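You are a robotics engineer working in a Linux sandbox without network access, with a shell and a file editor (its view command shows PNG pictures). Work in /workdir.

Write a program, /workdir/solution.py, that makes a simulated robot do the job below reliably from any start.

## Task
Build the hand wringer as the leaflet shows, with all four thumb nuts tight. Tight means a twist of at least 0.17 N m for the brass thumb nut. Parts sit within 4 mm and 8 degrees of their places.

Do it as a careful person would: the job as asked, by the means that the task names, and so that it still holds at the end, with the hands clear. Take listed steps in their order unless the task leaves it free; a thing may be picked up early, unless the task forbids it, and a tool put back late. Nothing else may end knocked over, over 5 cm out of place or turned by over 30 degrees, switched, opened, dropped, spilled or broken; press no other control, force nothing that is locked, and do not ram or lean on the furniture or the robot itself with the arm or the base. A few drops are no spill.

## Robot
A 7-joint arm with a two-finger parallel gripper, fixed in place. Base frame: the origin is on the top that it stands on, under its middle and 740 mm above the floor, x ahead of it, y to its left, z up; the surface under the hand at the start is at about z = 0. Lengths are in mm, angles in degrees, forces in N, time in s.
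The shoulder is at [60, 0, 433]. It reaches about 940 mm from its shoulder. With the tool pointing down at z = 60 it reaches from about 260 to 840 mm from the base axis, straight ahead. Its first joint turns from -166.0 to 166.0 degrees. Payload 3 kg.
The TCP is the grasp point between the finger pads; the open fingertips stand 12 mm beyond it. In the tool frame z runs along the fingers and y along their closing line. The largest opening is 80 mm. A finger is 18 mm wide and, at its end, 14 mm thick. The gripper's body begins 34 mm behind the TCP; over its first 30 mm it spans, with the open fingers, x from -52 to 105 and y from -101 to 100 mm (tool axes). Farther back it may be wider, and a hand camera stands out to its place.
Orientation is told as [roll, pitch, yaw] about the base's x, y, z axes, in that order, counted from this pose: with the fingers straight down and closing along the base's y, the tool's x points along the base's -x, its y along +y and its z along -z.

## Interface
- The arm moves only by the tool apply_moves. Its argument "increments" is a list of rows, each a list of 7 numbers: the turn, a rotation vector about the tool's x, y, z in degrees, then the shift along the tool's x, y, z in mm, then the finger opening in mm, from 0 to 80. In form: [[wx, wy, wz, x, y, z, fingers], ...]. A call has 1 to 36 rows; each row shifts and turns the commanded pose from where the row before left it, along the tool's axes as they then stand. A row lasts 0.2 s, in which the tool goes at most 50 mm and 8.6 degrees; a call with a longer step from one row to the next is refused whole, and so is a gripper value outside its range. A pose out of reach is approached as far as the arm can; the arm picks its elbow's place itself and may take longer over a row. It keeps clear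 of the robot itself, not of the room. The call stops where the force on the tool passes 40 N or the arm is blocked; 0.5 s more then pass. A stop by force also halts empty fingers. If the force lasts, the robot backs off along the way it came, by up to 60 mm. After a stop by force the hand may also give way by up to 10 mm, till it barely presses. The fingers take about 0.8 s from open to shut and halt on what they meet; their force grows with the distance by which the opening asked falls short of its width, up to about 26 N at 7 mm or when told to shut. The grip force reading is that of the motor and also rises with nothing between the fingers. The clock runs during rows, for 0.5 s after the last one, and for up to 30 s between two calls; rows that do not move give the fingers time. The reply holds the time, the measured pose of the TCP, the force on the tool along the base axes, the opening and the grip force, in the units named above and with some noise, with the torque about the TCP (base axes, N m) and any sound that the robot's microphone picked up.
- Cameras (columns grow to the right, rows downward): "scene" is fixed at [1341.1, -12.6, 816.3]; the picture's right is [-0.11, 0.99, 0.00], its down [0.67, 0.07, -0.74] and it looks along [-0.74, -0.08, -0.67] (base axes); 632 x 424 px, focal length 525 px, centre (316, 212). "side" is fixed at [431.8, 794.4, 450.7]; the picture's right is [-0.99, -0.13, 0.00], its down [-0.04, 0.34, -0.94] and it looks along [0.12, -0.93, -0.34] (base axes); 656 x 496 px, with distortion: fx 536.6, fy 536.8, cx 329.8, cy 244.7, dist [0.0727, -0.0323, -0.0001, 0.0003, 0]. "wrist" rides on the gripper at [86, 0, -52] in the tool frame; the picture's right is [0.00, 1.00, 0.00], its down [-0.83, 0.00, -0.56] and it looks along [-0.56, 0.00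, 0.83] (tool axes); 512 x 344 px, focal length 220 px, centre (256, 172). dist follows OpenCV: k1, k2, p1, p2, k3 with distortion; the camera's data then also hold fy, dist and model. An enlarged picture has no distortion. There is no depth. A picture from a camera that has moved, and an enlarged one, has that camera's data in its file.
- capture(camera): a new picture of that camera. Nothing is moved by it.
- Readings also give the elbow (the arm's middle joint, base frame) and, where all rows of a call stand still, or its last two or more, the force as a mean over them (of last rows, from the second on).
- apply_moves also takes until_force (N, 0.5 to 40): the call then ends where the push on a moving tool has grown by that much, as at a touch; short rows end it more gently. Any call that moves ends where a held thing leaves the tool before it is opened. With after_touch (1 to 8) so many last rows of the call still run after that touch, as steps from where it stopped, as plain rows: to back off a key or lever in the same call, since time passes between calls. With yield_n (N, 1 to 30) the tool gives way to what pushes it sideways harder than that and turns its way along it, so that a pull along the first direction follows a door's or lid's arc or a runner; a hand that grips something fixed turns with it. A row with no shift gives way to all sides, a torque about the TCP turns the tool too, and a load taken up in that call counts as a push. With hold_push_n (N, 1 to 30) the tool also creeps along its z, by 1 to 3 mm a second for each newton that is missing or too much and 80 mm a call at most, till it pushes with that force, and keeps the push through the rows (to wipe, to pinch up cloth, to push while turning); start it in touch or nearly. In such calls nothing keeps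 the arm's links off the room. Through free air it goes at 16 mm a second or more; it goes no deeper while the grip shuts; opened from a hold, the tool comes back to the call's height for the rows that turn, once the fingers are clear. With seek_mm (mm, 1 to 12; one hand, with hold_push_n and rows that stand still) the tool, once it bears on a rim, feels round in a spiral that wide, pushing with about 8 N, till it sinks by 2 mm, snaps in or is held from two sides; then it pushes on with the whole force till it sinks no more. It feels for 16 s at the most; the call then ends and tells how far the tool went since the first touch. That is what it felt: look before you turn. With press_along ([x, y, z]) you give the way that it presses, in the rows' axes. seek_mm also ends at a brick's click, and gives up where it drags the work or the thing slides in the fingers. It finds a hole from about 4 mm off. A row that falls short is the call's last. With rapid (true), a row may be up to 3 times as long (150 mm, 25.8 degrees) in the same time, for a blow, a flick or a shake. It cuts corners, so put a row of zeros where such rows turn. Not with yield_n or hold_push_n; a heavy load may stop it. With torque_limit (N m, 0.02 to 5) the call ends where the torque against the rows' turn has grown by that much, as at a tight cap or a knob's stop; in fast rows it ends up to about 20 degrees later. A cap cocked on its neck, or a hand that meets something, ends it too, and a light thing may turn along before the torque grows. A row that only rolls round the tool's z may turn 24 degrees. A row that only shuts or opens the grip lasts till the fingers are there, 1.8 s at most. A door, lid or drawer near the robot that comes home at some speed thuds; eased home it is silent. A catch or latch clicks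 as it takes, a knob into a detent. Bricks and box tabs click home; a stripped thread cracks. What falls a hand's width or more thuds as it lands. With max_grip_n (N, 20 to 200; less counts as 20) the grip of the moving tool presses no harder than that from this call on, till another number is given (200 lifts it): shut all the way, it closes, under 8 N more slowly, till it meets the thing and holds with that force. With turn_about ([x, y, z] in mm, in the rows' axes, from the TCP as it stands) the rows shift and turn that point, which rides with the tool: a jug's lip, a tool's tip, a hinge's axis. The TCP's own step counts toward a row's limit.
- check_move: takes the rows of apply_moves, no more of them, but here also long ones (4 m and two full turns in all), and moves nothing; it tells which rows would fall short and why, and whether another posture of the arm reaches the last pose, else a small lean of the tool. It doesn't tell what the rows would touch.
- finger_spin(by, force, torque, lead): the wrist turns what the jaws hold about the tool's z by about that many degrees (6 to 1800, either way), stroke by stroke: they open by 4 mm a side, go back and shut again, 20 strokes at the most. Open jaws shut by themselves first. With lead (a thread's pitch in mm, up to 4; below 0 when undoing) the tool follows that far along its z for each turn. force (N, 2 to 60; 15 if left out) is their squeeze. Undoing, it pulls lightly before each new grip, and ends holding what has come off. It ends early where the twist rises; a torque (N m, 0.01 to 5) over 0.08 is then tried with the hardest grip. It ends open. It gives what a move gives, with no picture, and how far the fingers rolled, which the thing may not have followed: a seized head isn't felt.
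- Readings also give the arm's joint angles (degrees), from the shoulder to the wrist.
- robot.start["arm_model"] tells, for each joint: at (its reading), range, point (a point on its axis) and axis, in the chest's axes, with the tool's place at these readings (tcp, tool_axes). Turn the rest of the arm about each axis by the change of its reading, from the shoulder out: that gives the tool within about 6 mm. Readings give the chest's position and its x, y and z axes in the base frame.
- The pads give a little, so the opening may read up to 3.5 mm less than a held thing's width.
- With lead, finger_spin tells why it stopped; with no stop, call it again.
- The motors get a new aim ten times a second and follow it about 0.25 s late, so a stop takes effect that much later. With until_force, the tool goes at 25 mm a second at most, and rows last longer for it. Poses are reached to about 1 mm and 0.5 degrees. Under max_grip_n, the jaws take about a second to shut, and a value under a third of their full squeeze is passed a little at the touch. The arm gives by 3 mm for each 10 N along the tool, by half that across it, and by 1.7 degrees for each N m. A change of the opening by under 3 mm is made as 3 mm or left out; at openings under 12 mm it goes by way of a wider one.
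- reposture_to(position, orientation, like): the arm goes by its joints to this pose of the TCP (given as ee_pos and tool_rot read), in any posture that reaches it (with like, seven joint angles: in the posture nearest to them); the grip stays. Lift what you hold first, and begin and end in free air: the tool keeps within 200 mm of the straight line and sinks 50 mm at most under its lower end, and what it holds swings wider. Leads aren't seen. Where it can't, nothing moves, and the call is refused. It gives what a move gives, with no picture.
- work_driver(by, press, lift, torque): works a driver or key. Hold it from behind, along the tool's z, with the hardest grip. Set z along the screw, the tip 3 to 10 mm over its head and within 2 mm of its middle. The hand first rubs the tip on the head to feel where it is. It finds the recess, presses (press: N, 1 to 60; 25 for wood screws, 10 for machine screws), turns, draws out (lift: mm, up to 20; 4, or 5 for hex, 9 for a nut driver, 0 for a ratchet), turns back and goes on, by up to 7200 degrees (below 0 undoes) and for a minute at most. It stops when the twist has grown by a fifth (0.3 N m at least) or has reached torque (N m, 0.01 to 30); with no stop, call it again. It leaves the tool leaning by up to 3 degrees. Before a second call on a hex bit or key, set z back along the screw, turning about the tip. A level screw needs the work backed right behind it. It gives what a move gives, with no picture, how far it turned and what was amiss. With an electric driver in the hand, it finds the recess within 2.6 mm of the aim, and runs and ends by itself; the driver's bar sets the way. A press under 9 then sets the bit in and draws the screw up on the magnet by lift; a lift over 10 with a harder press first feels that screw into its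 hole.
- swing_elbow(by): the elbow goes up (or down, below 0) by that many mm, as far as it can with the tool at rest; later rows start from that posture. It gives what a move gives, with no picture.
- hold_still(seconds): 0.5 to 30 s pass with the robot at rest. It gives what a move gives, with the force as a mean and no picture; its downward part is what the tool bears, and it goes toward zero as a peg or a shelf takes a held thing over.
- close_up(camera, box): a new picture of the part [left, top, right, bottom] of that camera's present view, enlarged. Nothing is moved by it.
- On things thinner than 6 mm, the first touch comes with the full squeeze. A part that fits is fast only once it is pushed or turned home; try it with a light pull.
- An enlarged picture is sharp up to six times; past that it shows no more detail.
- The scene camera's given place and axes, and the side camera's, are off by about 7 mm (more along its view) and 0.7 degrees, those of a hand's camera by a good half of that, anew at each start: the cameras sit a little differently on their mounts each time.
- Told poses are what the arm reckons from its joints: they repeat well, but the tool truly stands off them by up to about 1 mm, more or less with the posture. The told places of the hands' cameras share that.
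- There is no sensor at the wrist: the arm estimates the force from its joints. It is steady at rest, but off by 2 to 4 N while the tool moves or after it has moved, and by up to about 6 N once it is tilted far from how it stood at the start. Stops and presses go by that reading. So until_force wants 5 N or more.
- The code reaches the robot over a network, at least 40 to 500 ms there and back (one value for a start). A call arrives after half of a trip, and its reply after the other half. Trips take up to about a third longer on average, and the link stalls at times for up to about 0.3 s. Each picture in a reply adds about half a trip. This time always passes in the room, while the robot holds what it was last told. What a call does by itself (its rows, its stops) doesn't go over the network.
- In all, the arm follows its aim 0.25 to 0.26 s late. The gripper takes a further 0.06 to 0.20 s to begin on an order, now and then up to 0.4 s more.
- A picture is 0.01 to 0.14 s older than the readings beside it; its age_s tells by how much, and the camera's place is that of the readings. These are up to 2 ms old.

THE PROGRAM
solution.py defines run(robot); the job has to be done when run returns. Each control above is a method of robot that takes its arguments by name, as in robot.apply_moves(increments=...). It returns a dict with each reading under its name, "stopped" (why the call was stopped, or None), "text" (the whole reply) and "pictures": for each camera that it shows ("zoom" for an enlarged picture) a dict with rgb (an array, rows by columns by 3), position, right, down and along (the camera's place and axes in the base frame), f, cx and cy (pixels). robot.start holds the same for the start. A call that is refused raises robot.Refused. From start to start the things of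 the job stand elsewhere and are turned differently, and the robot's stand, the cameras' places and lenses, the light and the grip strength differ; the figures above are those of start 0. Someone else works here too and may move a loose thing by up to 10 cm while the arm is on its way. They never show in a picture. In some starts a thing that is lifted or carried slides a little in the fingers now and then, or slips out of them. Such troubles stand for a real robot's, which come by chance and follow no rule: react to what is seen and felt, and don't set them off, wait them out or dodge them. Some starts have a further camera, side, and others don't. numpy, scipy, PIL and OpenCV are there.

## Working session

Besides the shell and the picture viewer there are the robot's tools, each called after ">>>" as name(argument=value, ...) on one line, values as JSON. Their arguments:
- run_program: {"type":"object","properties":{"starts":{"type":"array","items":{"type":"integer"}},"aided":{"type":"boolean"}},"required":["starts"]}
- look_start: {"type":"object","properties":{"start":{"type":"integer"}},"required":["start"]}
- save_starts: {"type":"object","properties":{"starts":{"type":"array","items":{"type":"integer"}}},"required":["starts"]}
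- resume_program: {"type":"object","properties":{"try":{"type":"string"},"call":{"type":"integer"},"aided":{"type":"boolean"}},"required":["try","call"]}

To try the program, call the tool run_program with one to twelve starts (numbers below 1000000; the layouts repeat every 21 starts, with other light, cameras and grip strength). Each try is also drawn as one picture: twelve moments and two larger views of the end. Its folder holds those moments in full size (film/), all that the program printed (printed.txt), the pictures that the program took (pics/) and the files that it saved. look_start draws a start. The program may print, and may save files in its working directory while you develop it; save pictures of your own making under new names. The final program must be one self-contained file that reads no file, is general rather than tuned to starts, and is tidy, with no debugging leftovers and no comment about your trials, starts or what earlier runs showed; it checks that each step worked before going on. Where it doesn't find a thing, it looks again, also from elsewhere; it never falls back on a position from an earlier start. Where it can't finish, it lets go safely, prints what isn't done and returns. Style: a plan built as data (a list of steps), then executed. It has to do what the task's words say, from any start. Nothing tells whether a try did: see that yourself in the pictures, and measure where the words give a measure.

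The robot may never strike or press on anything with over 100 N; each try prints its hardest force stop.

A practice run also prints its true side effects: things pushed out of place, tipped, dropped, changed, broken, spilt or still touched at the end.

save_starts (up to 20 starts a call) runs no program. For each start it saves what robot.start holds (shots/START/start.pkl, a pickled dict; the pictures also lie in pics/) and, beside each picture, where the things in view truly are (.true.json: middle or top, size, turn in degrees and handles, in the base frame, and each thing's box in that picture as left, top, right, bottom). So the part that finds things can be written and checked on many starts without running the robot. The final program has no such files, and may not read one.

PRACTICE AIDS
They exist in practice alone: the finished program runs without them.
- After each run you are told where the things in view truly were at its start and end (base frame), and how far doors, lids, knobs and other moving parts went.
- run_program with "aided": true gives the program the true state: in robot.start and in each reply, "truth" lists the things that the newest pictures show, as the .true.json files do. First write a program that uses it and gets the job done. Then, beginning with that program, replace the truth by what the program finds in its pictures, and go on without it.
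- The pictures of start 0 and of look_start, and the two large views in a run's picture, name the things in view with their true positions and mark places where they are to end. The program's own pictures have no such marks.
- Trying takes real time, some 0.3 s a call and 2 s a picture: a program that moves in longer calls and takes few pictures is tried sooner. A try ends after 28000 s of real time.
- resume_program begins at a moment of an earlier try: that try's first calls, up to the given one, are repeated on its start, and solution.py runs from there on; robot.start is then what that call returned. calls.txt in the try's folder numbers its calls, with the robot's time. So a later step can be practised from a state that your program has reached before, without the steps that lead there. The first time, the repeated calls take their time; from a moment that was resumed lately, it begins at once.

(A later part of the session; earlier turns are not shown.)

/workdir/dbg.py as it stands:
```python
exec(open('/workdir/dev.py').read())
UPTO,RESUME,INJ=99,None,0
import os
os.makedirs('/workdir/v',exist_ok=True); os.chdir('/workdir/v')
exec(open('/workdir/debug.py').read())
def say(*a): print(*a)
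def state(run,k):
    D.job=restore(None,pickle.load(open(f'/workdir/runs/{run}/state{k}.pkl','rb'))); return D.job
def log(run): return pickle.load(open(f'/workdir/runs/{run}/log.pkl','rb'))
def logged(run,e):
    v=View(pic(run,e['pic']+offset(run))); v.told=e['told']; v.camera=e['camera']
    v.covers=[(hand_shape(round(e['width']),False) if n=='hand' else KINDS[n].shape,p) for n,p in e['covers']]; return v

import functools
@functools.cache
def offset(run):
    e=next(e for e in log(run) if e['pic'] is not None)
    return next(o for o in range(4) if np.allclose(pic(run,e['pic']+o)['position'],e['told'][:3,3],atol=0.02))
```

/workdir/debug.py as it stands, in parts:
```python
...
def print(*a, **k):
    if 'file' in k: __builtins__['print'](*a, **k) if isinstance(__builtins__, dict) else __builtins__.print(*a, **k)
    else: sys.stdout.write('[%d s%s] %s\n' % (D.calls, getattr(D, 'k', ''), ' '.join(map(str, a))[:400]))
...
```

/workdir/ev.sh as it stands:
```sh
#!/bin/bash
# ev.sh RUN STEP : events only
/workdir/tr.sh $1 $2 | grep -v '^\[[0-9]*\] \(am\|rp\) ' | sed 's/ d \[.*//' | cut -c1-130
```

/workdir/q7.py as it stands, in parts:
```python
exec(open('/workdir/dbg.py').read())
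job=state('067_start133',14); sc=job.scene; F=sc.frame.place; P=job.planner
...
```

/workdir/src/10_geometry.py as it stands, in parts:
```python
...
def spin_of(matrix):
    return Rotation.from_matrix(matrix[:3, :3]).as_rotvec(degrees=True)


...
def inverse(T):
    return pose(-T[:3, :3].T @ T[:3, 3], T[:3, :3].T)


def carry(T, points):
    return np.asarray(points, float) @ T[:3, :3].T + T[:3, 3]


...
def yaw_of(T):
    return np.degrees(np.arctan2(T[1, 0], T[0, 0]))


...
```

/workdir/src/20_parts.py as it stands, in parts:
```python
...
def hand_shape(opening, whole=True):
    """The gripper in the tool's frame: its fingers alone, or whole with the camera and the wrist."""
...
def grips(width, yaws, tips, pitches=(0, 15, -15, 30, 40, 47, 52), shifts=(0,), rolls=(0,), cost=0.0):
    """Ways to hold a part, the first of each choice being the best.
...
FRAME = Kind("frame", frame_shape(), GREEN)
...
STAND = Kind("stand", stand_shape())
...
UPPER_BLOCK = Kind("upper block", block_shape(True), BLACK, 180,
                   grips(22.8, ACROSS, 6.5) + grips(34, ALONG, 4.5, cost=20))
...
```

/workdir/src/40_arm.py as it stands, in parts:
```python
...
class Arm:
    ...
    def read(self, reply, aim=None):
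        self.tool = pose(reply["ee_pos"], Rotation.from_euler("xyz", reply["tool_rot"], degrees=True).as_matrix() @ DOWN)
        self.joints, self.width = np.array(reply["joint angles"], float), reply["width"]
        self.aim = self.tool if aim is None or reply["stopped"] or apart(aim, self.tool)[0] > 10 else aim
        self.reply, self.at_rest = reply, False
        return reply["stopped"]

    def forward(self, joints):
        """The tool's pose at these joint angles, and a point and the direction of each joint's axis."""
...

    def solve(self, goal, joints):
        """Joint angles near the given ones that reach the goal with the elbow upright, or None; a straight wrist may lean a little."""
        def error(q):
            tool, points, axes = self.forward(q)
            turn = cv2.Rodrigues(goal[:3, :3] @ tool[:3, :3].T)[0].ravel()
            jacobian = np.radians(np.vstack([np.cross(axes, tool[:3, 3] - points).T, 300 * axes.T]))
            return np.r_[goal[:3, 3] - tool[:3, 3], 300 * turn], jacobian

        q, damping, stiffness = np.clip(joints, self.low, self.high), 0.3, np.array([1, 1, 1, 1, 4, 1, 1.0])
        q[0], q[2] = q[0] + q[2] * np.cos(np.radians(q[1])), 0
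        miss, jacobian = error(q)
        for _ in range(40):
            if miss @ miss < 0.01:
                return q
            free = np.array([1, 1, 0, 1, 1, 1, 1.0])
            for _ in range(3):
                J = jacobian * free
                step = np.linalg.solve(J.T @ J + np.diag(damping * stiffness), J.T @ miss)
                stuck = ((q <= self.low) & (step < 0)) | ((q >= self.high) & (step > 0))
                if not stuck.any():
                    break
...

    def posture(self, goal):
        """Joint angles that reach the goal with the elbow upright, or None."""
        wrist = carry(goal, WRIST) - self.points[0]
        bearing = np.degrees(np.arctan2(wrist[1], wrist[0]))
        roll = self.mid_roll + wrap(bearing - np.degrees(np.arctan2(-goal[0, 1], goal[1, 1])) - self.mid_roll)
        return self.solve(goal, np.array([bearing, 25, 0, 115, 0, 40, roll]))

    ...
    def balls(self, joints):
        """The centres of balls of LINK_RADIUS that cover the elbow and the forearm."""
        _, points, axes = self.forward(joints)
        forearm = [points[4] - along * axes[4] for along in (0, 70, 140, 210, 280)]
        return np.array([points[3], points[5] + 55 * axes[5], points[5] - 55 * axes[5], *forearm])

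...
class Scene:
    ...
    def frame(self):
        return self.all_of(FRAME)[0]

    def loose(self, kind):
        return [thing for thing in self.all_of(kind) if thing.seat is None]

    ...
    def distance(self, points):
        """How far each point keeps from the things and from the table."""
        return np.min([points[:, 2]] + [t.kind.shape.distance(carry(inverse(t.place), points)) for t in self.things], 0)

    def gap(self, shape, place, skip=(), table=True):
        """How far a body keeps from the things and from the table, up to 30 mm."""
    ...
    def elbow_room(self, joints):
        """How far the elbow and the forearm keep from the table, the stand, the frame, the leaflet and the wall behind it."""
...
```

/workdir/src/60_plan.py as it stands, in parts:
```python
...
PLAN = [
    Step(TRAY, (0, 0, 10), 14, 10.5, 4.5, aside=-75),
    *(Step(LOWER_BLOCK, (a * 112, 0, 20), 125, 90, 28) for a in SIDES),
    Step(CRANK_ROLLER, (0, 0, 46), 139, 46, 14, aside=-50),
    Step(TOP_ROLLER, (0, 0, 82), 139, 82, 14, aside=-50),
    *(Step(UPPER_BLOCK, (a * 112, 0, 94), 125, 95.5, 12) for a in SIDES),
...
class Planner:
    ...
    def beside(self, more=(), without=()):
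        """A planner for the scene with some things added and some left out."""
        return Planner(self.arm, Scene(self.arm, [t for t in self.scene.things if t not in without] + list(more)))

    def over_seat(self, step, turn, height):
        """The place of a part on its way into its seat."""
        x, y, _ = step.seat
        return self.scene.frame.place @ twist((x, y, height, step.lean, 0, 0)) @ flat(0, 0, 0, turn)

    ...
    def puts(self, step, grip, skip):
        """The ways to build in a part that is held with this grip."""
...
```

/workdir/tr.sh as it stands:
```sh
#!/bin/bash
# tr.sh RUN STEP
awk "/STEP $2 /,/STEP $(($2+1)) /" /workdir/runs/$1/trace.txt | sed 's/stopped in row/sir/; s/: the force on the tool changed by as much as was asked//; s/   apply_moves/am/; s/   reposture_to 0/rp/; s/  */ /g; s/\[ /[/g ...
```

```bash
cd /workdir; ./ev.sh 067_start129 6 | head -70; ./tr.sh 067_start129 6 | awk -F'[][]' '$2>=315 && $2<=345' | cut -c1-170
```

```text
[302] STEP 6 upper block at (112, 0) real 508
[302] in_the_way upper block
[307] fit 119 upper block pic 84 score 0.69 at [306. 260.2 0.31] yaw 10.6
[321] fit 120 upper block pic 85 score 0.77 at [285.65 268.09 -0.09] yaw -4.4
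[330] fit 121 upper block pic 86 score 0.73 at [361.88 171.89 165.25] yaw -4.4
[330] fit 122 upper block pic 86 score 0.71 at [361.89 172.19 165.04] yaw -4.5
[330] SETBACK the upper block has slid in the jaws
[342] fit 123 upper block pic 87 score 0.78 at [285.99 268. -0.05] yaw -4.4
[351] fit 124 upper block pic 88 score 0.71 at [361.83 172.3 165.27] yaw -4.4
[351] fit 125 upper block pic 88 score 0.71 at [361.83 172.5 165.13] yaw -4.5
[351] SETBACK the upper block has slid in the jaws
[363] fit 126 upper block pic 89 score 0.77 at [286.86 267.69 -0. ] yaw -4.1
[371] fit 127 upper block pic 90 score 0.74 at [361.72 172.64 165.4 ] yaw -4.4
[371] fit 128 upper block pic 90 score 0.73 at [361.73 172.98 165.17] yaw -4.4
[371] SETBACK the upper block has slid in the jaws
[384] fit 129 upper block pic 91 score 0.76 at [287.08 266.74 0.01] yaw -4.2
[392] fit 130 upper block pic 92 score 0.73 at [361.91 172.96 165.1 ] yaw -4.5
[392] fit 131 upper block pic 92 score 0.71 at [361.9 173.2 164.95] yaw -4.5
[392] SETBACK the upper block has slid in the jaws
[404] fit 132 upper block pic 93 score 0.76 at [288.39 266.02 0.11] yaw -4.2
[412] fit 133 upper block pic 94 score 0.71 at [361.97 172.2 165.71] yaw -4.4
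[412] fit 134 upper block pic 94 score 0.70 at [361.94 172.46 165.53] yaw -4.3
[412] SETBACK the upper block has slid in the jaws
[425] fit 135 upper block pic 95 score 0.76 at [288.87 266.04 0.04] yaw -4.1
[433] fit 136 upper block pic 96 score 0.75 at [361.69 173.21 165.1 ] yaw -4.3
[433] fit 137 upper block pic 96 score 0.74 at [361.69 173.42 164.96] yaw -4.3
[433] SETBACK the upper block has slid in the jaws
[436] SETBACK the upper block has slipped out of the jaws
[441] fit 138 yoke pic 98 score 0.83 at [222.09 209.28 0.35] yaw -88.5
[441] fit 139 yoke pic 98 score 0.83 at [222.11 209.27 0.53] yaw -88.5
[450] examine 140 upper block 3 score 0.79 [289.2 262.3 10.7] up [-0. 0. 1.] 23s
[450] truth upper block [288.0, 263.0, 11.0] tilt 0
[455] fit 141 upper block pic 102 score 0.73 at [288.89 262.83 -0.01] yaw -5.4
[463] fit 142 upper block pic 103 score 0.71 at [361.13 173.88 166.63] yaw -4.7
[463] fit 143 upper block pic 103 score 0.70 at [361.14 174.18 166.42] yaw -4.8
[464] fit 144 frame pic 104 score 0.79 at [472.11 163.59 0.07] yaw 175.7
[468] fit 145 upper block pic 105 score 0.63 at [360.94 172.6 131.97] yaw -4.3
[468] fit 146 upper block pic 105 score 0.61 at [360.94 172.92 131.76] yaw -4.3
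[469] fit 147 frame pic 106 score 0.80 at [472.29 163.14 -0.14] yaw 175.6
[479] fit 148 frame pic 107 score 0.68 at [472.61 162.93 -0.03] yaw 175.6
[480] fit 149 upper block pic 108 score 0.64 at [361.03 171.31 94.35] yaw -4.3
[480] inspect upper block [0.64 0.31 0.58]
[480] STEP 7 rubber buffer at (-112, 0) real 728
[315] am 1 t527 [285.5 266.8 19.7] [0. 15. 85.5] F [2.2 1.7 0.8] w 28.1 g 0.0 q [50 38 -3 144 -39 12 1] 
[316] am 5 15 t528 [285.9 271.4 39.7] [0. 15. 85.6] F [2.1 1.2 0. ] w 28.1 g 0.1 q [48 34 -1 146 -38 15 0] 
[317] am 4 t530 [286.4 282.4 84. ] [0. 15. 85.6] F [1.9 0.6 -1.3] w 28.1 g 0.0 q [44 26 5 148 -33 21 -5] 
[318] am 1 t531 [286.6 282.4 83.8] [0. 15. 85.5] F [1.8 0.5 -1.3] w 35.1 g 0.0 q [44 26 5 148 -33 21 -5] 
[319] rp t533 [285.4 267.5 83.2] [0.2 0.1 85.3] F [-0.3 1. -1.4] w 35.1 g 0.0 q [50 26 0 159 -1 -5 -35] 
[321] fit 120 upper block pic 85 score 0.77 at [285.65 268.09 -0.09] yaw -4.4 d [0.24 0.16 -0.09] [0.17 0.04 0.08] 0.7s
[322] am 3 t536 [285.4 267.9 57.1] [0.2 0.3 85.3] F [2.9 1. 0.5] w 35.1 g 0.0 q [50 32 0 156 -1 -8 -34] 
[323] am 8 10.0 t538 [286. 267.9 18.1] [0.2 0.2 85.3] F [1.3 0.3 0.7] w 35.1 g 0.1 q [50 41 0 152 -1 -13 -34] 
[324] am 1 t539 [286. 267.9 18.1] [0.2 0.2 85.8] F [1.6 0.4 0.7] w 22.0 g 24.0 q [50 41 0 152 -2 -13 -35] 
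[325] am 6 25 t541 [285.8 267.8 47.7] [0.2 0.2 85.8] F [2.3 1.2 -1.7] w 22.0 g 24.0 q [50 34 0 155 -2 -9 -35] 
[326] am 12 t544 [285.2 267.7 214.4] [0.2 0.2 85.8] F [0.5 -0.1 -2.5] w 22.0 g 23.9 q [47 -5 3 165 1 20 -36] 
[327] rp t546 [361.1 171.4 215. ] [-0.1 0.2 85.5] F [1.1 1.1 -0.9] w 22.0 g 23.6 q [30 -6 0 166 -1 20 -55] 
[328] am 3 t547 [361.4 171.4 184. ] [0. 0. 85.5] F [-0.5 0.7 1.1] w 22.0 g 23.6 q [30 2 0 165 0 13 -56] 
[330] fit 121 upper block pic 86 score 0.73 at [361.88 171.89 165.25] yaw -4.4 d [0.3 1.51 -0.32] [0.34 -0.03 0.03] 0.1s
[330] fit 122 upper block pic 86 score 0.71 at [361.89 172.19 165.04] yaw -4.5 d [0.28 1.81 -0.52] [0.5 -0.03 0.02] 0.5s
[330] SETBACK the upper block has slid in the jaws
[331] am 6 15 t551 [361.3 171.3 208.6] [0. 0. 85.5] F [0.6 1.2 -0.7] w 22.0 g 24.0 q [30 -4 0 166 0 18 -56] 
[332] rp t552 [285. 267.9 215.3] [0.1 0.3 85.8] F [1.2 0.8 -0.6] w 22.0 g 23.9 q [49 -5 1 165 0 20 -36] 
[333] am 14 t556 [285. 267.6 48.5] [0.1 0.2 85.8] F [1.2 0.1 1.8] w 22.0 g 24.3 q [50 34 -1 156 -3 -10 -33] 
[334] am 10 7 t558 [285.4 267.8 24.7] [0.1 0.2 85.8] F [1.8 1.3 1.3] w 22.0 g 23.9 q [50 39 -1 153 -3 -12 -33] 
[335] am 8 7 t561 [285.5 267.9 18.3] [0.1 0.2 85.8] F [2.4 0.5 4.4] w 22.0 g 23.5 q [50 41 -1 152 -3 -13 -33] 
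[336] am 1 t562 [285.5 267.9 17.2] [0.1 0.2 85.8] F [2.9 1.8 0.9] w 28.1 g 0.0 q [50 41 -1 152 -3 -13 -33] 
[337] am 5 15 t564 [285.3 267.6 37.5] [0.1 0.2 85.8] F [1.3 0.5 -0.4] w 28.1 g 0.1 q [50 37 -1 154 -3 -11 -33] 
[338] am 4 t566 [284.7 267.7 83.3] [0.1 0.2 85.8] F [0.6 2.2 -0.4] w 28.1 g 0.1 q [50 26 -1 159 -4 -5 -33] 
[339] am 1 t567 [284.8 267.8 83.1] [0.1 0.2 85.8] F [0.6 2.2 -0.4] w 35.1 g 0.1 q [50 26 -1 159 -3 -5 -33] 
[340] rp t568 [285.9 268.3 83.9] [0.1 0.2 85.8] F [0.6 1.8 0.3] w 35.1 g 0.0 q [50 26 -1 159 -4 -4 -33] 
[342] fit 123 upper block pic 87 score 0.78 at [285.99 268. -0.05] yaw -4.4 d [0.34 -0.03 -0.05] [0.16 0.09 0.02] 0.2s
[343] am 3 t571 [285.9 268.1 57.5] [0.1 0.2 85.8] F [0.7 2.6 1.2] w 35.1 g 0.1 q [50 32 -1 156 -4 -8 -33] 
[344] am 8 10.0 t573 [286. 268.2 18.4] [0.1 0.2 85.8] F [0.5 0.9 0.6] w 35.1 g 0.0 q [50 41 -1 152 -4 -13 -33] 
[345] am 1 t574 [285.9 268.1 18.4] [0.1 0.2 85.8] F [0.6 0.8 0.8] w 22.0 g 24.1 q [50 41 -1 152 -4 -13 -33] 
```

```bash
cd /workdir; export OMP_NUM_THREADS=1 OPENBLAS_NUM_THREADS=1; cat > q9.py <<'E'
exec(open('/workdir/dbg.py').read())
run='067_start129'; job=state(run,6); L={e['n']:e for e in log(run)}
step=PLAN[6]; pl=job.planner; arm=job.arm
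th=job.scene.loose(UPPER_BLOCK)[0]
for n in (121,124,127,142):
    e=L[n]; tool=e['told']@inverse(job.eyes.lens)
    for nm,p in (('guess',e['guess']),('fit',e['place'])):
        ih=inverse(tool)@p
        print(n,nm,ih[:3,3],spin_of(ih))
        g=UPPER_BLOCK.grips[0]
        for put in pl.puts(step,g,[th]):
            t=pl.over_seat(step,put.turn,step.release)@inverse(ih)
            j=arm.solve(t,put.joints)
            sc=pl.beside(without=[th]).scene
            print('   put',put.turn,round(put.cost,1),put.joints.round(), None if j is None else (round(sc.elbow_room(j),1),[(x.kind.name,round(hand_shape(23).gap(x.kind.shape,inverse(t)@x.place,30),1)) for x in sc.things if hand_shape(23).gap(x.kind.shape,inverse(t)@x.place,30)<10]))
E
python3 q9.py
```

```text
[302 s] 121 guess [-0.2 -0.  18.1] [ 127.28 -127.28    0.  ]
[302 s]    put 180 20.0 [ 30.   2.   0. 165.  -0.  13. -56.] (np.float32(120.3), [('frame', np.float32(3.2)), ('top roller', np.float32(1.6))])
[302 s] 121 fit [-1.71 -0.3  18.42] [-127.06  127.13   -0.34]
[302 s]    put 180 20.0 [ 30.   2.   0. 165.  -0.  13. -56.] None
[302 s] 124 guess [ 0.06  0.   18.4 ] [ 127.28 -127.28    0.  ]
[302 s]    put 180 20.0 [ 30.   2.   0. 165.  -0.  13. -56.] (np.float32(120.6), [('frame', np.float32(3.3)), ('top roller', np.float32(1.9))])
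[302 s] 124 fit [-1.4  -0.29 18.56] [-127.13  127.17   -0.31]
[302 s]    put 180 20.0 [ 30.   2.   0. 165.  -0.  13. -56.] None
[302 s] 127 guess [-0.4 -0.  18. ] [ 127.28 -127.28    0.  ]
[302 s]    put 180 20.0 [ 30.   2.   0. 165.  -0.  13. -56.] (np.float32(120.3), [('frame', np.float32(3.0)), ('top roller', np.float32(1.5))])
[302 s] 127 fit [-2.05 -0.31 18.26] [-127.06  127.16   -0.37]
[302 s]    put 180 20.0 [ 30.   2.   0. 165.  -0.  13. -56.] None
[302 s] 142 guess [-0.57  0.   17.4 ] [ 127.28 -127.28    0.  ]
[302 s]    put 180 20.0 [ 30.   2.   0. 165.  -0.  13. -56.] (np.float32(119.7), [('frame', np.float32(2.8)), ('top roller', np.float32(0.9))])
[302 s] 142 fit [-2.29 -0.3  17.58] [-127.27  127.25   -0.07]
[302 s]    put 180 20.0 [ 30.   2.   0. 165.  -0.  13. -56.] (np.float32(120.7), [('frame', np.float32(1.2)), ('top roller', np.float32(1.1))])
```

```bash
cd /workdir; export OMP_NUM_THREADS=1 OPENBLAS_NUM_THREADS=1; cat > q9.py <<'E'
exec(open('/workdir/dbg.py').read())
run='067_start129'; job=state(run,6); L={e['n']:e for e in log(run)}
step=PLAN[6]; pl=job.planner; arm=job.arm
th=job.scene.loose(UPPER_BLOCK)[0]
import inspect as I, textwrap
src=open('/workdir/src/40_arm.py').read()
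a=src.index('    def solve'); b=src.index('    def posture')
s=textwrap.dedent(src[a:b]).replace("        if miss @ miss < 0.01:","        print(q.round(1),miss.round(2),damping)\n        if miss @ miss < 0.01:")
exec(s)
for n in (121,):
    e=L[n]; tool=e['told']@inverse(job.eyes.lens)
    ih=inverse(tool)@e['place']
    put=next(pl.puts(step,UPPER_BLOCK.grips[0],[th]))
    t=pl.over_seat(step,put.turn,step.release)@inverse(ih)
    print(solve(arm,t,put.joints))
print(arm.low,arm.high)
E
python3 q9.py
```

```text
[302 s] [ 29.7   1.7   0.  165.3  -0.1  13.  -55.7] [ -0.4   -1.59 -69.58  -1.76   0.3   -0.17] 0.3
[302 s] [ 29.4  17.7   0.  163.4  -0.7  -0.7 -55.3] [ 8.37  4.06 -1.36 -0.79 -1.74 -0.09] 0.075
[302 s] [ 29.4  18.5   0.  161.9  -0.4  -0.2 -55.6] [ 0.05  0.   -0.03 -1.3  -0.75  0.01] 0.01875
[302 s] [ 29.5  18.6   0.  161.9   0.   -0.2 -56. ] [-0.   -0.01 -0.01 -1.29 -0.75  0.01] 0.0046875
[302 s] [ 30.   18.6   0.  161.9   1.8  -0.2 -57.3] [ 0.03  0.01  0.   -1.26 -0.71  0.01] 0.001171875
[302 s] [ 31.6  18.6   0.  161.9   8.   -0.2 -61.9] [ 0.37  0.18  0.03 -1.14 -0.58  0.01] 0.001
[302 s] [ 32.5  18.7   0.  161.7  11.6  -0.2 -64.6] [ 0.21  0.08  0.15 -1.17 -0.39  0.  ] 0.001
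[302 s] [ 32.3  18.7   0.  161.7  10.7  -0.3 -63.9] [ 0.13  0.07  0.22 -1.2  -0.29  0.  ] 0.001
[302 s] [ 32.3  18.7   0.  161.7  10.7  -0.3 -63.9] [ 0.13  0.07  0.22 -1.2  -0.29  0.  ] 0.02
[302 s] [ 32.3  18.7   0.  161.7  10.7  -0.3 -63.9] [ 0.13  0.07  0.22 -1.2  -0.29  0.  ] 0.4
[302 s] [ 32.3  18.7   0.  161.7  10.7  -0.3 -63.9] [ 0.13  0.07  0.22 -1.2  -0.29  0.  ] 8.0
[302 s] [ 32.3  18.7   0.  161.7  10.7  -0.3 -63.9] [ 0.13  0.07  0.22 -1.2  -0.29  0.  ] 160.0
[302 s] None
[302 s] [-162.  -97. -162.   35. -100.  -31. -207.] [162.  97. 162. 172. 100. 177. 117.]
```

```bash
cd /workdir; ./tr.sh 067_start131 3 | awk -F'[][]' '$2>=128 && $2<=150' | cut -c1-170; echo; ./tr.sh 067_start135 13 | awk -F'[][]' '$2>=655 && $2<=682' | cut -c1-190
```

```text
[140] STEP 3 crank roller at (0, 0) real 291
[140] in_the_way feed board
[141] am 1 t247 [432.3 -104.3 128.8] [0.1 -14.9 -50.4] F [1.5 -2.2 -0.6] w 50.3 g 0.1 q [1 23 0 157 50 -15 1] 
[141] SETBACK there is no free way for the arm
[142] am 5 15 t250 [432.3 -105.2 154. ] [0.1 -14.9 -50.4] F [2.3 -1.4 0.6] w 50.3 g 0.2 q [17 19 -15 158 56 -8 -3] 
[142] in_the_way feed board
[143] am 1 t264 [432.3 -105.1 154. ] [0.1 -14.9 -50.4] F [2.3 -1.5 0.5] w 50.3 g 0.0 q [17 19 -15 158 56 -8 -3] 
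[144] rp t268 [698. -210.6 370.5] [0.1 0.2 -45.9] F [-1.1 -1.5 1.1] w 50.3 g 0.0 q [-18 25 0 94 0 62 28] 
[145] am 20 t273 [698.3 -209.8 137. ] [0.2 0.1 -46.1] F [0.2 -1.8 0.3] w 50.3 g 0.2 q [-18 45 0 97 1 38 27] 
[147] fit 73 feed board pic 50 score 0.93 at [700.48 -209.84 0.47] yaw -46.1 d [0.94 1.7 0.47] [0. -0. 0.1] 0.1s
[147] fit 74 feed board pic 50 score 0.93 at [700.48 -209.84 0.62] yaw -46.1 d [0. -0. 0.15] [-0. 0.02 -0. ] 0.1s
[148] am 5 t277 [700.1 -209.5 88.2] [0.2 0.1 -46.1] F [0.1 0. 0.1] w 50.3 g 0.0 q [-18 52 0 94 1 35 27] 
[149] am 15 10.0 t281 [700.3 -210.2 15.5] [0.3 0.1 -46.1] F [2.6 -1.6 -0.9] w 50.3 g 0.0 q [-18 62 0 87 2 31 27] 
[150] am 1 t283 [700.5 -210.3 15.8] [-0.1 0. -46.2] F [2. -1.5 -0.3] w 37.4 g 25.2 q [-17 62 -1 87 1 31 27] 

[655] am 8 7 t1156 [273. -180.4 14.8] [0.2 0.2 129.8] F [1.8 2.2 3.4] w 13.8 g 37.9 q [-36 44 -5 161 -8 -25 -162] 
[656] am 1 t1157 [273. -180.8 14. ] [0. -0.2 129.8] F [0.1 1.6 -0.4] w 18.9 g 0.1 q [-37 44 -5 161 -8 -25 -162] 
[657] am 4 15 t1158 [273.1 -180.4 34.6] [-0.1 -0.2 129.8] F [-0.6 0.7 -1.5] w 18.9 g 0.1 q [-37 39 -5 164 -9 -22 -162] 
[658] am 4 t1160 [272.5 -180.2 79.3] [0. -0.2 129.8] F [-1.8 1.5 0.5] w 18.9 g 0.2 q [-37 27 -6 169 -11 -16 -162] 
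[659] am 10 t1163 [303.7 -205.5 215.4] [0.1 0.1 84.8] F [-0.1 1.7 0.7] w 18.9 g 0.0 q [-40 -10 0 171 0 19 -125] 
[660] rp t1165 [344.7 -198.4 136.4] [0.1 -15.3 169.6] F [1. 0.8 -0.5] w 18.9 g 0.0 q [-36 14 2 154 -16 26 -190] 
[663] rp t1171 [288.2 -177.5 215.1] [-0.1 19.8 19.5] F [-1. 2.9 -0.2] w 18.9 g 0.2 q [-33 -10 0 167 -26 38 -30] 
[664] am 6 t1173 [288.4 -176.9 154.5] [-0.1 19.8 19.6] F [-0.3 0.8 0. ] w 18.9 g 0.1 q [-34 5 -1 165 -38 27 -19] 
[666] SETBACK the camera can't be brought there
[666] examine 208 thumb nut 2 score 0.77 [276.6 -184.9 11.9] up [-0. 1. 0.] 3s
[666] truth brass thumb nut [276.0, -184.0, 12.0] tilt 90
[667] rp t1179 [314.9 -101.5 268.2] [-0.2 35. 28.3] F [0.1 1.5 -0.6] w 18.9 g 0.0 q [-10 -13 1 160 -23 64 -22] 
[670] fit 209 thumb nut pic 153 score 0.68 at [271.85 -189.45 11.56] yaw 130.3 d [-0.44 -0.12 0.43] [0.01 0.61 -0. ] 0.2s
[671] am 1 t1186 [314.9 -101.5 268.1] [-0.1 35. 28.3] F [0.2 1.4 -0.6] w 35.8 g 0.0 q [-10 -13 1 160 -23 64 -22] 
[672] rp t1188 [312.4 -155.2 215.2] [0.4 40.1 40.6] F [-1.2 1.8 1. ] w 35.8 g 0.0 q [-14 -1 -2 159 -41 55 -23] 
[673] am 13 t1191 [311.9 -155.7 72.1] [0.3 40. 40.6] F [-0.1 1.9 1.7] w 35.8 g 0.1 q [-15 29 -4 149 -56 39 -4] sir 13: the force on the tool passed its limit at 40 N (the read
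[673] SETBACK the arm was stopped: sir 13: the force on the tool passed its limit at 40 N (the readings are from after the stop); the commanded pose is now the measured one
[674] am 6 15 t1193 [312.2 -155.8 97.9] [0.4 40.1 40.6] F [-1.9 2.4 0.7] w 35.8 g 0.0 q [-16 24 -3 152 -54 41 -7] 
[675] am 1 t1198 [312.3 -155.8 97.8] [0.4 40.1 40.6] F [-1.9 2.3 0.7] w 35.8 g 0.1 q [-16 24 -3 152 -54 41 -7] 
[676] rp t1200 [311.9 -155.2 215.4] [-0.2 40.1 40.4] F [-1.1 0.4 -0.2] w 35.8 g 0.0 q [-16 -1 -1 159 -42 55 -22] 
[677] am 13 t1203 [311.7 -155. 67. ] [-0.3 39.5 40.1] F [-0.9 -1.1 1.2] w 35.8 g 0.0 q [-15 30 -5 149 -57 38 -3] 
[679] fit 210 thumb nut pic 154 score 0.76 at [271.44 -189.31 12.28] yaw 129.8 d [0.37 0.6 -0.22] [0.01 -0.58 0. ] 0.1s
[680] am 3 t1206 [298.8 -166.5 47.4] [0.3 40.1 39.9] F [-0.8 1.5 -0.4] w 35.8 g 0.1 q [-17 34 -6 148 -61 36 0] 
[681] am 8 10.0 t1208 [280.1 -182.2 18. ] [0.2 40.1 39.9] F [-0.5 1.1 2.4] w 35.8 g 0.0 q [-17 40 -9 146 -67 32 4] 
[682] am 1 t1209 [280. -182.2 18. ] [0.2 40.1 39.9] F [-0.6 1.1 2.2] w 22.6 g 37.9 q [-17 40 -9 146 -67 32 4] 
```

```bash
cd /workdir; grep -n "twist\|not yet tight\|inspect thumb" runs/067_start128/trace.txt | cut -c1-120; echo; grep -n "twist\|not yet tight\|inspect thumb" runs/067_start129/trace.txt | cut -c1-120
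```

```text
440:[425] inspect thumb nut [0.81 0.06 0.64]
458:[445] twist True -0.15 0.01 g 39.2
467:[454] inspect thumb nut [0.76 0.1  1.64]
512:[505] inspect thumb nut [0.76 0.33 0.05]
530:[525] twist True -0.03 0.0 g 39.0
539:[534] inspect thumb nut [0.75 0.13 0.28]
567:[562] inspect thumb nut [0.8  0.36 0.83]
585:[582] twist True 0.1 0.04 g 39.0
594:[591] inspect thumb nut [0.81 0.2  0.53]
623:[620] inspect thumb nut [0.83 0.31 0.54]
641:[640] twist False -0.02 0.02 g 39.0
646:[646] twist False -0.04 0.14 g 38.7
651:[652] twist False -0.17 0.01 g 38.4
656:[658] twist False -0.17 0.02 g 39.1
662:[663] SETBACK the nut is not yet tight
681:[684] twist True 0.1 0.32 g 39.0
690:[693] inspect thumb nut [0.81 0.23 0.77]

663:[663] inspect thumb nut [0.71 0.2  0.58]
681:[683] twist False -0.23 -0.21 g 23.8
686:[689] twist False -0.25 -0.15 g 23.9
691:[695] twist False -0.04 -0.05 g 23.8
696:[701] twist False -0.25 -0.13 g 23.6
702:[706] SETBACK the nut is not yet tight
721:[727] twist True -0.45 -0.27 g 24.1
730:[736] inspect thumb nut [0.71 0.32 1.04]
759:[765] inspect thumb nut [0.69 0.39 0.63]
777:[785] twist True -0.1 -0.01 g 23.5
786:[794] inspect thumb nut [0.74 0.15 0.25]
815:[823] inspect thumb nut [0.67 0.18 0.3 ]
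833:[843] twist True -0.36 -0.26 g 24.0
842:[852] inspect thumb nut [0.68 0.14 0.31]
872:[882] inspect thumb nut [0.69 0.29 0.4 ]
890:[902] twist False 0.06 -0.11 g 24.2
895:[908] twist False 0.01 -0.06 g 24.1
900:[914] twist True -0.16 -0.06 g 23.8
909:[923] inspect thumb nut [0.75 0.54 1.53]
```

```bash
cd /workdir; ./tr.sh 067_start128 14 | awk -F'[][]' '$2>=620 && $2<=690' | cut -c1-200
```

```text
[620] fit 208 thumb nut pic 154 score 0.83 at [368.31 128.43 141.81] yaw 97.4 d [-0.07 0.37 -3.74] [0.51 0.15 0. ] 0.1s
[620] inspect thumb nut [0.83 0.31 0.54]
[621] am 1 t1037 [385.6 147.6 224.1] [-0.1 19.9 52.5] F [0.3 -1.1 0. ] w 34.0 g 0.1 q [26 1 2 152 -12 47 -16] 
[622] rp t1039 [368.7 128.5 180.5] [0. 0. 67.3] F [1.5 1.5 -0.2] w 34.0 g 0.1 q [22 1 0 167 0 12 -45] 
[624] fit 209 frame pic 155 score 0.76 at [476.76 168.22 0.34] yaw -172.6 d [-0.22 -0.4 0.34] [-0.01 0.04 -0.05] 0.5s
[625] am 9 10.0 t1043 [369.2 128.7 153.6] [0. 0. 67.3] F [0.1 -0.1 2.4] w 34.0 g 0.2 q [22 8 0 166 0 6 -44] 
[626] am 9 t1045 [368.8 128.1 154.2] [0. 0.2 -164.7] F [0.3 0.8 1.4] w 34.0 g 0.2 q [-10 10 24 165 -31 7 -150] 
[627] am 28 t1052 [368.6 129. 154. ] [0.2 0.2 -164.8] F [1.3 0.8 -0.3] w 34.0 g 0.1 q [-8 9 23 165 -31 7 -150] 
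[628] am 28 t1058 [368.4 129. 153.4] [0.2 0.2 -164.8] F [0.3 -1. 0.3] w 33.8 g 0.0 q [-7 9 22 165 -31 7 -150] 
[629] am 28 t1065 [368.9 128.6 153.8] [0.2 0.2 -164.9] F [1.7 -0.6 0.5] w 33.8 g 0.0 q [-7 9 22 165 -30 7 -151] 
[630] am 28 t1072 [368.8 128.7 153.6] [0. 0.1 -164.7] F [1.8 -1.1 0.6] w 33.8 g 0.1 q [-8 9 22 165 -30 7 -152] 
[631] am 28 t1078 [368.8 128.7 153.8] [0.2 0.2 -164.6] F [-0.1 -1. 1.3] w 33.8 g 0.0 q [-7 9 22 165 -30 7 -151] 
[632] am 28 t1085 [368.8 128.7 153.9] [0. 0. -164.6] F [1.4 -0.4 -0.6] w 33.8 g 0.1 q [-8 9 23 165 -29 7 -152] 
[633] am 28 t1091 [368.8 128.5 153.8] [0. 0.2 -164.9] F [0.6 1. 0.7] w 33.8 g 0.0 q [-7 9 22 165 -29 7 -151] 
[634] am 28 t1098 [368.8 128.9 153.8] [0.1 0. -164.6] F [1.2 -0.5 0.4] w 33.8 g 0.0 q [-10 10 24 165 -32 8 -150] 
[635] am 28 t1105 [368.6 128.6 153.8] [0.2 0. -164.6] F [1. -0.1 0.3] w 33.8 g 0.0 q [-10 10 24 165 -32 8 -150] 
[636] am 28 t1111 [368.9 129.1 153.9] [0.2 0. -164.9] F [1.8 -0.5 0.3] w 33.8 g 0.0 q [-9 9 24 165 -31 8 -150] 
[637] am 1 t1112 [368.8 128. 154.1] [0.2 0. -165.1] F [3.2 -3.1 0.5] w 23.0 g 39.5 q [-9 9 23 165 -31 8 -150] 
[639] am 8 t1115 [369. 128. 154.1] [0.1 0. -177.3] F [1.3 -0.1 0.7] T-0.020 w 22.7 g 38.7 q [-7 9 22 165 -28 7 -140] sir 6: the torque grew by the amount asked 
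[640] twist False -0.02 0.02 g 39.0
[641] am 4 t1118 [368.9 128. 153.9] [0.2 0. -164.7] F [1.7 -0.2 0.4] w 33.5 g 0.0 q [-9 10 24 165 -31 8 -150] 
[642] am 28 t1125 [368.8 127.8 154.3] [0.3 0.2 -164.9] F [0.8 -1.3 0.7] w 33.8 g 0.0 q [-11 10 24 165 -34 8 -148] 
[643] am 1 t1126 [368.7 128. 154.2] [0.3 0.2 -164.4] F [1.9 -0.2 0.6] w 23.0 g 38.8 q [-11 10 25 165 -34 8 -148] 
[645] am 8 t1129 [368.7 128. 154.2] [0. 0. -175.] F [0.8 1.2 0.9] T-0.040 w 22.4 g 38.8 q [-10 10 24 165 -31 8 -140] sir 5: the torque grew by the amount asked 
[646] twist False -0.04 0.14 g 38.7
[647] am 4 t1132 [368.7 128. 154.1] [0. 0. -164.3] F [1.2 -0.8 -0.4] w 33.5 g 0.0 q [-12 10 26 165 -33 8 -149] 
[648] am 28 t1138 [368.5 127.7 154.3] [0.1 0.1 -164.2] F [1.2 -0.8 0.6] w 33.8 g 0.0 q [-14 10 27 164 -34 8 -149] 
[649] am 1 t1139 [368.5 127.9 154.3] [0. 0.1 -164.2] F [-0.1 0.6 3.8] w 23.0 g 38.9 q [-14 10 27 164 -34 8 -149] 
[651] am 8 t1142 [368.3 127.9 154.2] [0. 0. -175.9] F [0.7 0.2 1.2] T-0.170 w 22.4 g 39.1 q [-11 10 25 165 -32 8 -139] sir 6: the torque grew by the amount asked 
[652] twist False -0.17 0.01 g 38.4
[653] am 4 t1145 [368.3 127.9 154.1] [0. 0. -164.4] F [1.3 -0.9 -0.1] w 33.5 g 0.0 q [-14 10 27 164 -34 8 -148] 
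[654] am 28 t1152 [368.3 127.8 154.2] [-0.2 0.2 -164.7] F [1.3 0.2 0.4] w 33.5 g 0.1 q [-15 10 28 165 -35 8 -148] 
[655] am 1 t1153 [368.3 127.9 154.2] [-0.2 0.2 -164.7] F [1.3 0.5 1.1] w 23.0 g 39.3 q [-15 10 28 165 -35 8 -148] 
[657] am 8 t1156 [368.4 127.9 154.3] [0. 0.3 -175.9] F [0.6 0. 1. ] T-0.170 w 22.4 g 39.2 q [-12 10 25 165 -34 8 -137] sir 5: the torque grew by the amount asked 
[658] twist False -0.17 0.02 g 39.1
[659] am 4 t1159 [368.3 128.1 154.1] [0.1 0.3 -164.2] F [1.6 -1.2 0.1] w 33.5 g 0.2 q [-14 10 27 164 -36 8 -147] 
[660] am 8 t1161 [368.5 128.2 154. ] [0. -0.2 68.2] F [0.5 -0.9 0.8] w 22.7 g 38.8 q [13 8 7 166 -9 6 -39] 
[661] am 1 t1162 [368.5 128.2 154. ] [0. -0.2 68.2] F [1. 0.2 -0.2] w 33.8 g 0.0 q [13 8 7 166 -9 6 -39] 
[662] am 5 15 t1164 [368. 128.3 178.9] [0. -0.2 68.7] F [-0.4 -1.5 -2.6] w 33.8 g 0.1 q [10 2 12 168 -1 11 -46] 
[663] am 2 t1165 [367.5 129. 199.5] [0. -0.2 69.2] F [1.4 -0.1 0. ] w 33.8 g 0.1 q [11 -4 13 168 4 16 -49] 
[663] SETBACK the nut is not yet tight
[664] am 5 15 t1166 [367.5 128.7 224.4] [0. -0.2 69.6] F [1.2 0.6 -2.7] w 33.8 g 0.1 q [12 -10 12 168 6 22 -51] 
[665] am 1 t1167 [367.6 128.8 224.4] [0. -0.2 69.6] F [0.7 0.6 -2.9] w 33.8 g 0.1 q [12 -10 12 168 6 22 -51] 
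[666] rp t1168 [369.3 128.6 181. ] [0.1 -0.1 67.4] F [1.4 -1.2 1.4] w 33.8 g 0.0 q [10 1 13 167 -1 12 -44] 
[668] fit 210 frame pic 156 score 0.75 at [476.7 168.25 0.17] yaw -172.6 d [0.05 -0.04 0.17] [-0.03 0.12 0.01] 1.4s
[669] am 10 10.0 t1173 [368.8 129.1 154.2] [0.1 -0.1 67.4] F [1.2 0.7 2.5] w 33.8 g 0.1 q [12 8 8 166 -10 6 -38] 
[670] am 9 t1175 [368.7 129.3 153.2] [0. 0.1 -164.9] F [1.4 -1. 0.1] w 33.8 g 0.0 q [-17 11 30 164 -39 8 -144] 
[671] am 28 t1182 [368.7 129.1 153.4] [0.1 0.1 -165. ] F [1.3 -0.4 0.5] w 33.8 g 0.0 q [-18 11 30 164 -39 9 -144] 
[672] am 28 t1189 [368.9 128.7 153.9] [0.1 0.4 -164.8] F [0.9 -0.6 -0.3] w 33.8 g 0.0 q [-17 11 30 164 -40 8 -144] 
[673] am 28 t1196 [368.7 128.9 153.6] [0. 0.4 -165. ] F [0.6 -0.1 -0.1] w 33.8 g 0.1 q [-18 11 30 164 -40 8 -144] 
[674] am 28 t1202 [369.2 129. 153.8] [0.2 0.2 -164.9] F [1.3 -1. 0.4] w 33.8 g 0.0 q [-18 11 30 164 -39 9 -144] 
[675] am 28 t1209 [368.9 128.8 153.5] [0.2 0.2 -164.7] F [1. -1.9 -0.1] w 33.8 g 0.1 q [-17 11 30 164 -40 8 -144] 
[676] am 28 t1216 [369.4 128.9 153.6] [0.1 0.2 -164.7] F [1.5 -0.5 1.3] w 33.8 g 0.1 q [-18 11 30 164 -39 9 -144] 
[677] am 28 t1222 [369.4 129.2 153.5] [0. 0.2 -164.7] F [0.4 -2.2 1.2] w 33.8 g 0.0 q [-20 11 32 164 -41 9 -143] 
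[678] am 28 t1229 [368.9 129.6 153.9] [0.2 0.1 -165. ] F [0.3 -0.1 -0.3] w 33.8 g 0.1 q [-19 11 31 164 -40 9 -144] 
[679] am 28 t1236 [368.8 129.2 153.4] [0.1 0. -164.9] F [1.4 -0.4 -0.8] w 33.8 g 0.1 q [-18 11 31 164 -39 9 -144] 
[680] am 28 t1243 [368.7 129.3 153.6] [0.1 0.2 -164.9] F [0.8 -0.6 -0.2] w 33.8 g 0.1 q [-18 11 31 164 -40 9 -144] 
[681] am 1 t1244 [368.9 127.8 153.5] [0.2 0.1 -165. ] F [3.5 -3.8 0. ] w 23.0 g 39.3 q [-18 11 30 164 -40 9 -144] 
[683] am 8 t1246 [369.2 127.8 153.5] [0.1 0.2 -165.8] F [0.1 0.7 0.1] T0.100 w 23.0 g 39.2 q [-18 11 30 164 -40 9 -143] sir 2: the torque grew by the amount asked 
[684] twist True 0.1 0.32 g 39.0
[685] am 4 t1248 [369.2 127.9 153.4] [0.1 0.1 -164.6] F [0.3 0.3 -0.2] w 34.0 g 0.0 q [-18 11 31 164 -40 9 -144] 
[686] am 8 t1251 [368.2 128.1 153.1] [0. 0.1 67.7] F [-3.4 -1.8 1.1] w 23.0 g 38.9 q [10 8 9 166 -14 6 -35] 
[687] am 1 t1252 [369.5 128.4 153. ] [0. 0.1 68.1] F [0. -2. -1.2] w 34.0 g 0.1 q [10 8 9 166 -14 6 -36] 
[688] am 5 15 t1254 [369.3 128.3 178.2] [0. 0.1 68.2] F [0.6 -0.6 -1.9] w 34.0 g 0.1 q [6 2 16 167 -3 11 -43] 
[689] am 2 t1254 [369.4 128.1 199.5] [0. 0.1 68.2] F [0.2 -0.8 -2. ] w 34.0 g 0.0 q [7 -4 17 168 4 16 -48] 
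[690] rp t1256 [385.6 148. 218.7] [-0.1 19.9 52.6] F [0.2 -0.1 -0.4] w 34.0 g 0.0 q [7 2 20 152 -13 46 -15] 
```

```bash
cd /workdir; export OMP_NUM_THREADS=1 OPENBLAS_NUM_THREADS=1; grep -n "^\[67[234]\]" runs/067_start135/trace.txt | cut -c1-400; grep -h "limit at 40" runs/06[0-7]*/trace.txt | wc -l; grep -l "limit at 40" runs/06[0-7]*/trace.txt; cat > q9.py <<'E'
exec(open('/workdir/dbg.py').read())
job=state('067_start135',13); arm=job.arm
for q in ([-15,29,-4,149,-56,39,-4],[-15,30,-5,149,-57,38,-3],[-17,40,-9,146,-67,32,4]):
    q=np.array(q,float); t,pts,ax=arm.forward(q); print(t[:3,3], 'elbow room',job.scene.elbow_room(q), [(x.kind.name,round(float(hand_shape(36).gap(x.kind.shape,inverse(t)@x.place,30)),1)) for x in job.scene.things if hand_shape(36).gap(x.kind.shape,inverse(t)@x.place,30)<30])
    b=arm.balls(q); print(b.round(), STAND.shape.distance(b).round(), FRAME.shape.distance(carry(inverse(job.scene.frame.place),b)).round())
print(job.scene.frame.place[:3,3],yaw_of(job.scene.frame.place), [(x.kind.name,x.place[:3,3].round()) for x in job.scene.things if x.seat is None])
E
python3 q9.py
```

```text
672:[672]    reposture_to 0  t1188 [ 312.4 -155.2  215.2] [ 0.4 40.1 40.6] F [-1.2  1.8  1. ] w 35.8 g 0.0 q [-14  -1  -2 159 -41  55 -23]   
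673:[673]    apply_moves 13  t1191 [ 311.9 -155.7   72.1] [ 0.3 40.  40.6] F [-0.1  1.9  1.7] w 35.8 g 0.1 q [-15  29  -4 149 -56  39  -4] stopped in row 13: the force on the tool passed its limit at 40 N (the readings are from after the stop)  
674:[673] SETBACK the arm was stopped: stopped in row 13: the force on the tool passed its limit at 40 N (the readings are from after the stop); the commanded pose is now the measured one
675:[674]    apply_moves 6 15 t1193 [ 312.2 -155.8   97.9] [ 0.4 40.1 40.6] F [-1.9  2.4  0.7] w 35.8 g 0.0 q [-16  24  -3 152 -54  41  -7]   
4
runs/062_start122/trace.txt
runs/063_start122/trace.txt
runs/067_start135/trace.txt
[594 s] [ 319.19 -153.52   73.46] elbow room 83.67714 [('frame', 3.1), ('yoke', 5.6)]
[594 s] [[ 276.  -64.  670.]
 [ 330.  -63.  286.]
 [ 397. -150.  292.]
 [ 363. -106.  289.]
 [ 362. -103.  359.]
 [ 360. -100.  429.]
 [ 358.  -97.  499.]
 [ 357.  -94.  569.]] [229. 198. 289. 242. 249. 246. 244. 251.] [553. 198. 150. 167. 229. 295. 363. 431.]
[594 s] [ 313.57 -157.36   68.09] elbow room 79.882645 [('frame', 5.6), ('yoke', 8.2)]
[594 s] [[ 280.  -66.  666.]
 [ 325.  -68.  281.]
 [ 392. -155.  286.]
 [ 359. -112.  284.]
 [ 359. -108.  354.]
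 [ 358. -105.  423.]
 [ 358. -102.  493.]
 [ 358.  -98.  563.]] [229. 194. 286. 239. 248. 246. 245. 251.] [548. 195. 146. 163. 225. 290. 357. 425.]
[594 s] [ 280.33 -178.83   19.06] elbow room 49.694992 [('leaflet', 14.7), ('yoke', 29.9), ('thumb nut', 18.5), ('thumb nut', 11.2)]
[594 s] [[ 310.  -90.  623.]
 [ 298. -103.  237.]
 [ 372. -184.  232.]
 [ 335. -144.  234.]
 [ 344. -140.  304.]
 [ 353. -136.  373.]
 [ 362. -133.  442.]
 [ 371. -129.  512.]] [231. 175. 264. 226. 241. 253. 260. 267.] [495. 178. 116. 140. 184. 242. 304. 369.]
[594 s] [ 539.07 -217.5     0.31] 129.98936000971986 [('stand', array([0., 0., 0.])), ('frame', array([ 539., -217.,    0.])), ('leaflet', array([ 430., -387.,    0.])), ('feed board', array([ 553., -421.,   -0.])), ('feed board', array([ 704., -127.,    0.])), ('rack', array([ 740., -436.,    0.])), ('thumb nut', array([ 376., -230.,    0.])), ('thumb nut', array([ 305., -109.,    0.]))]
```

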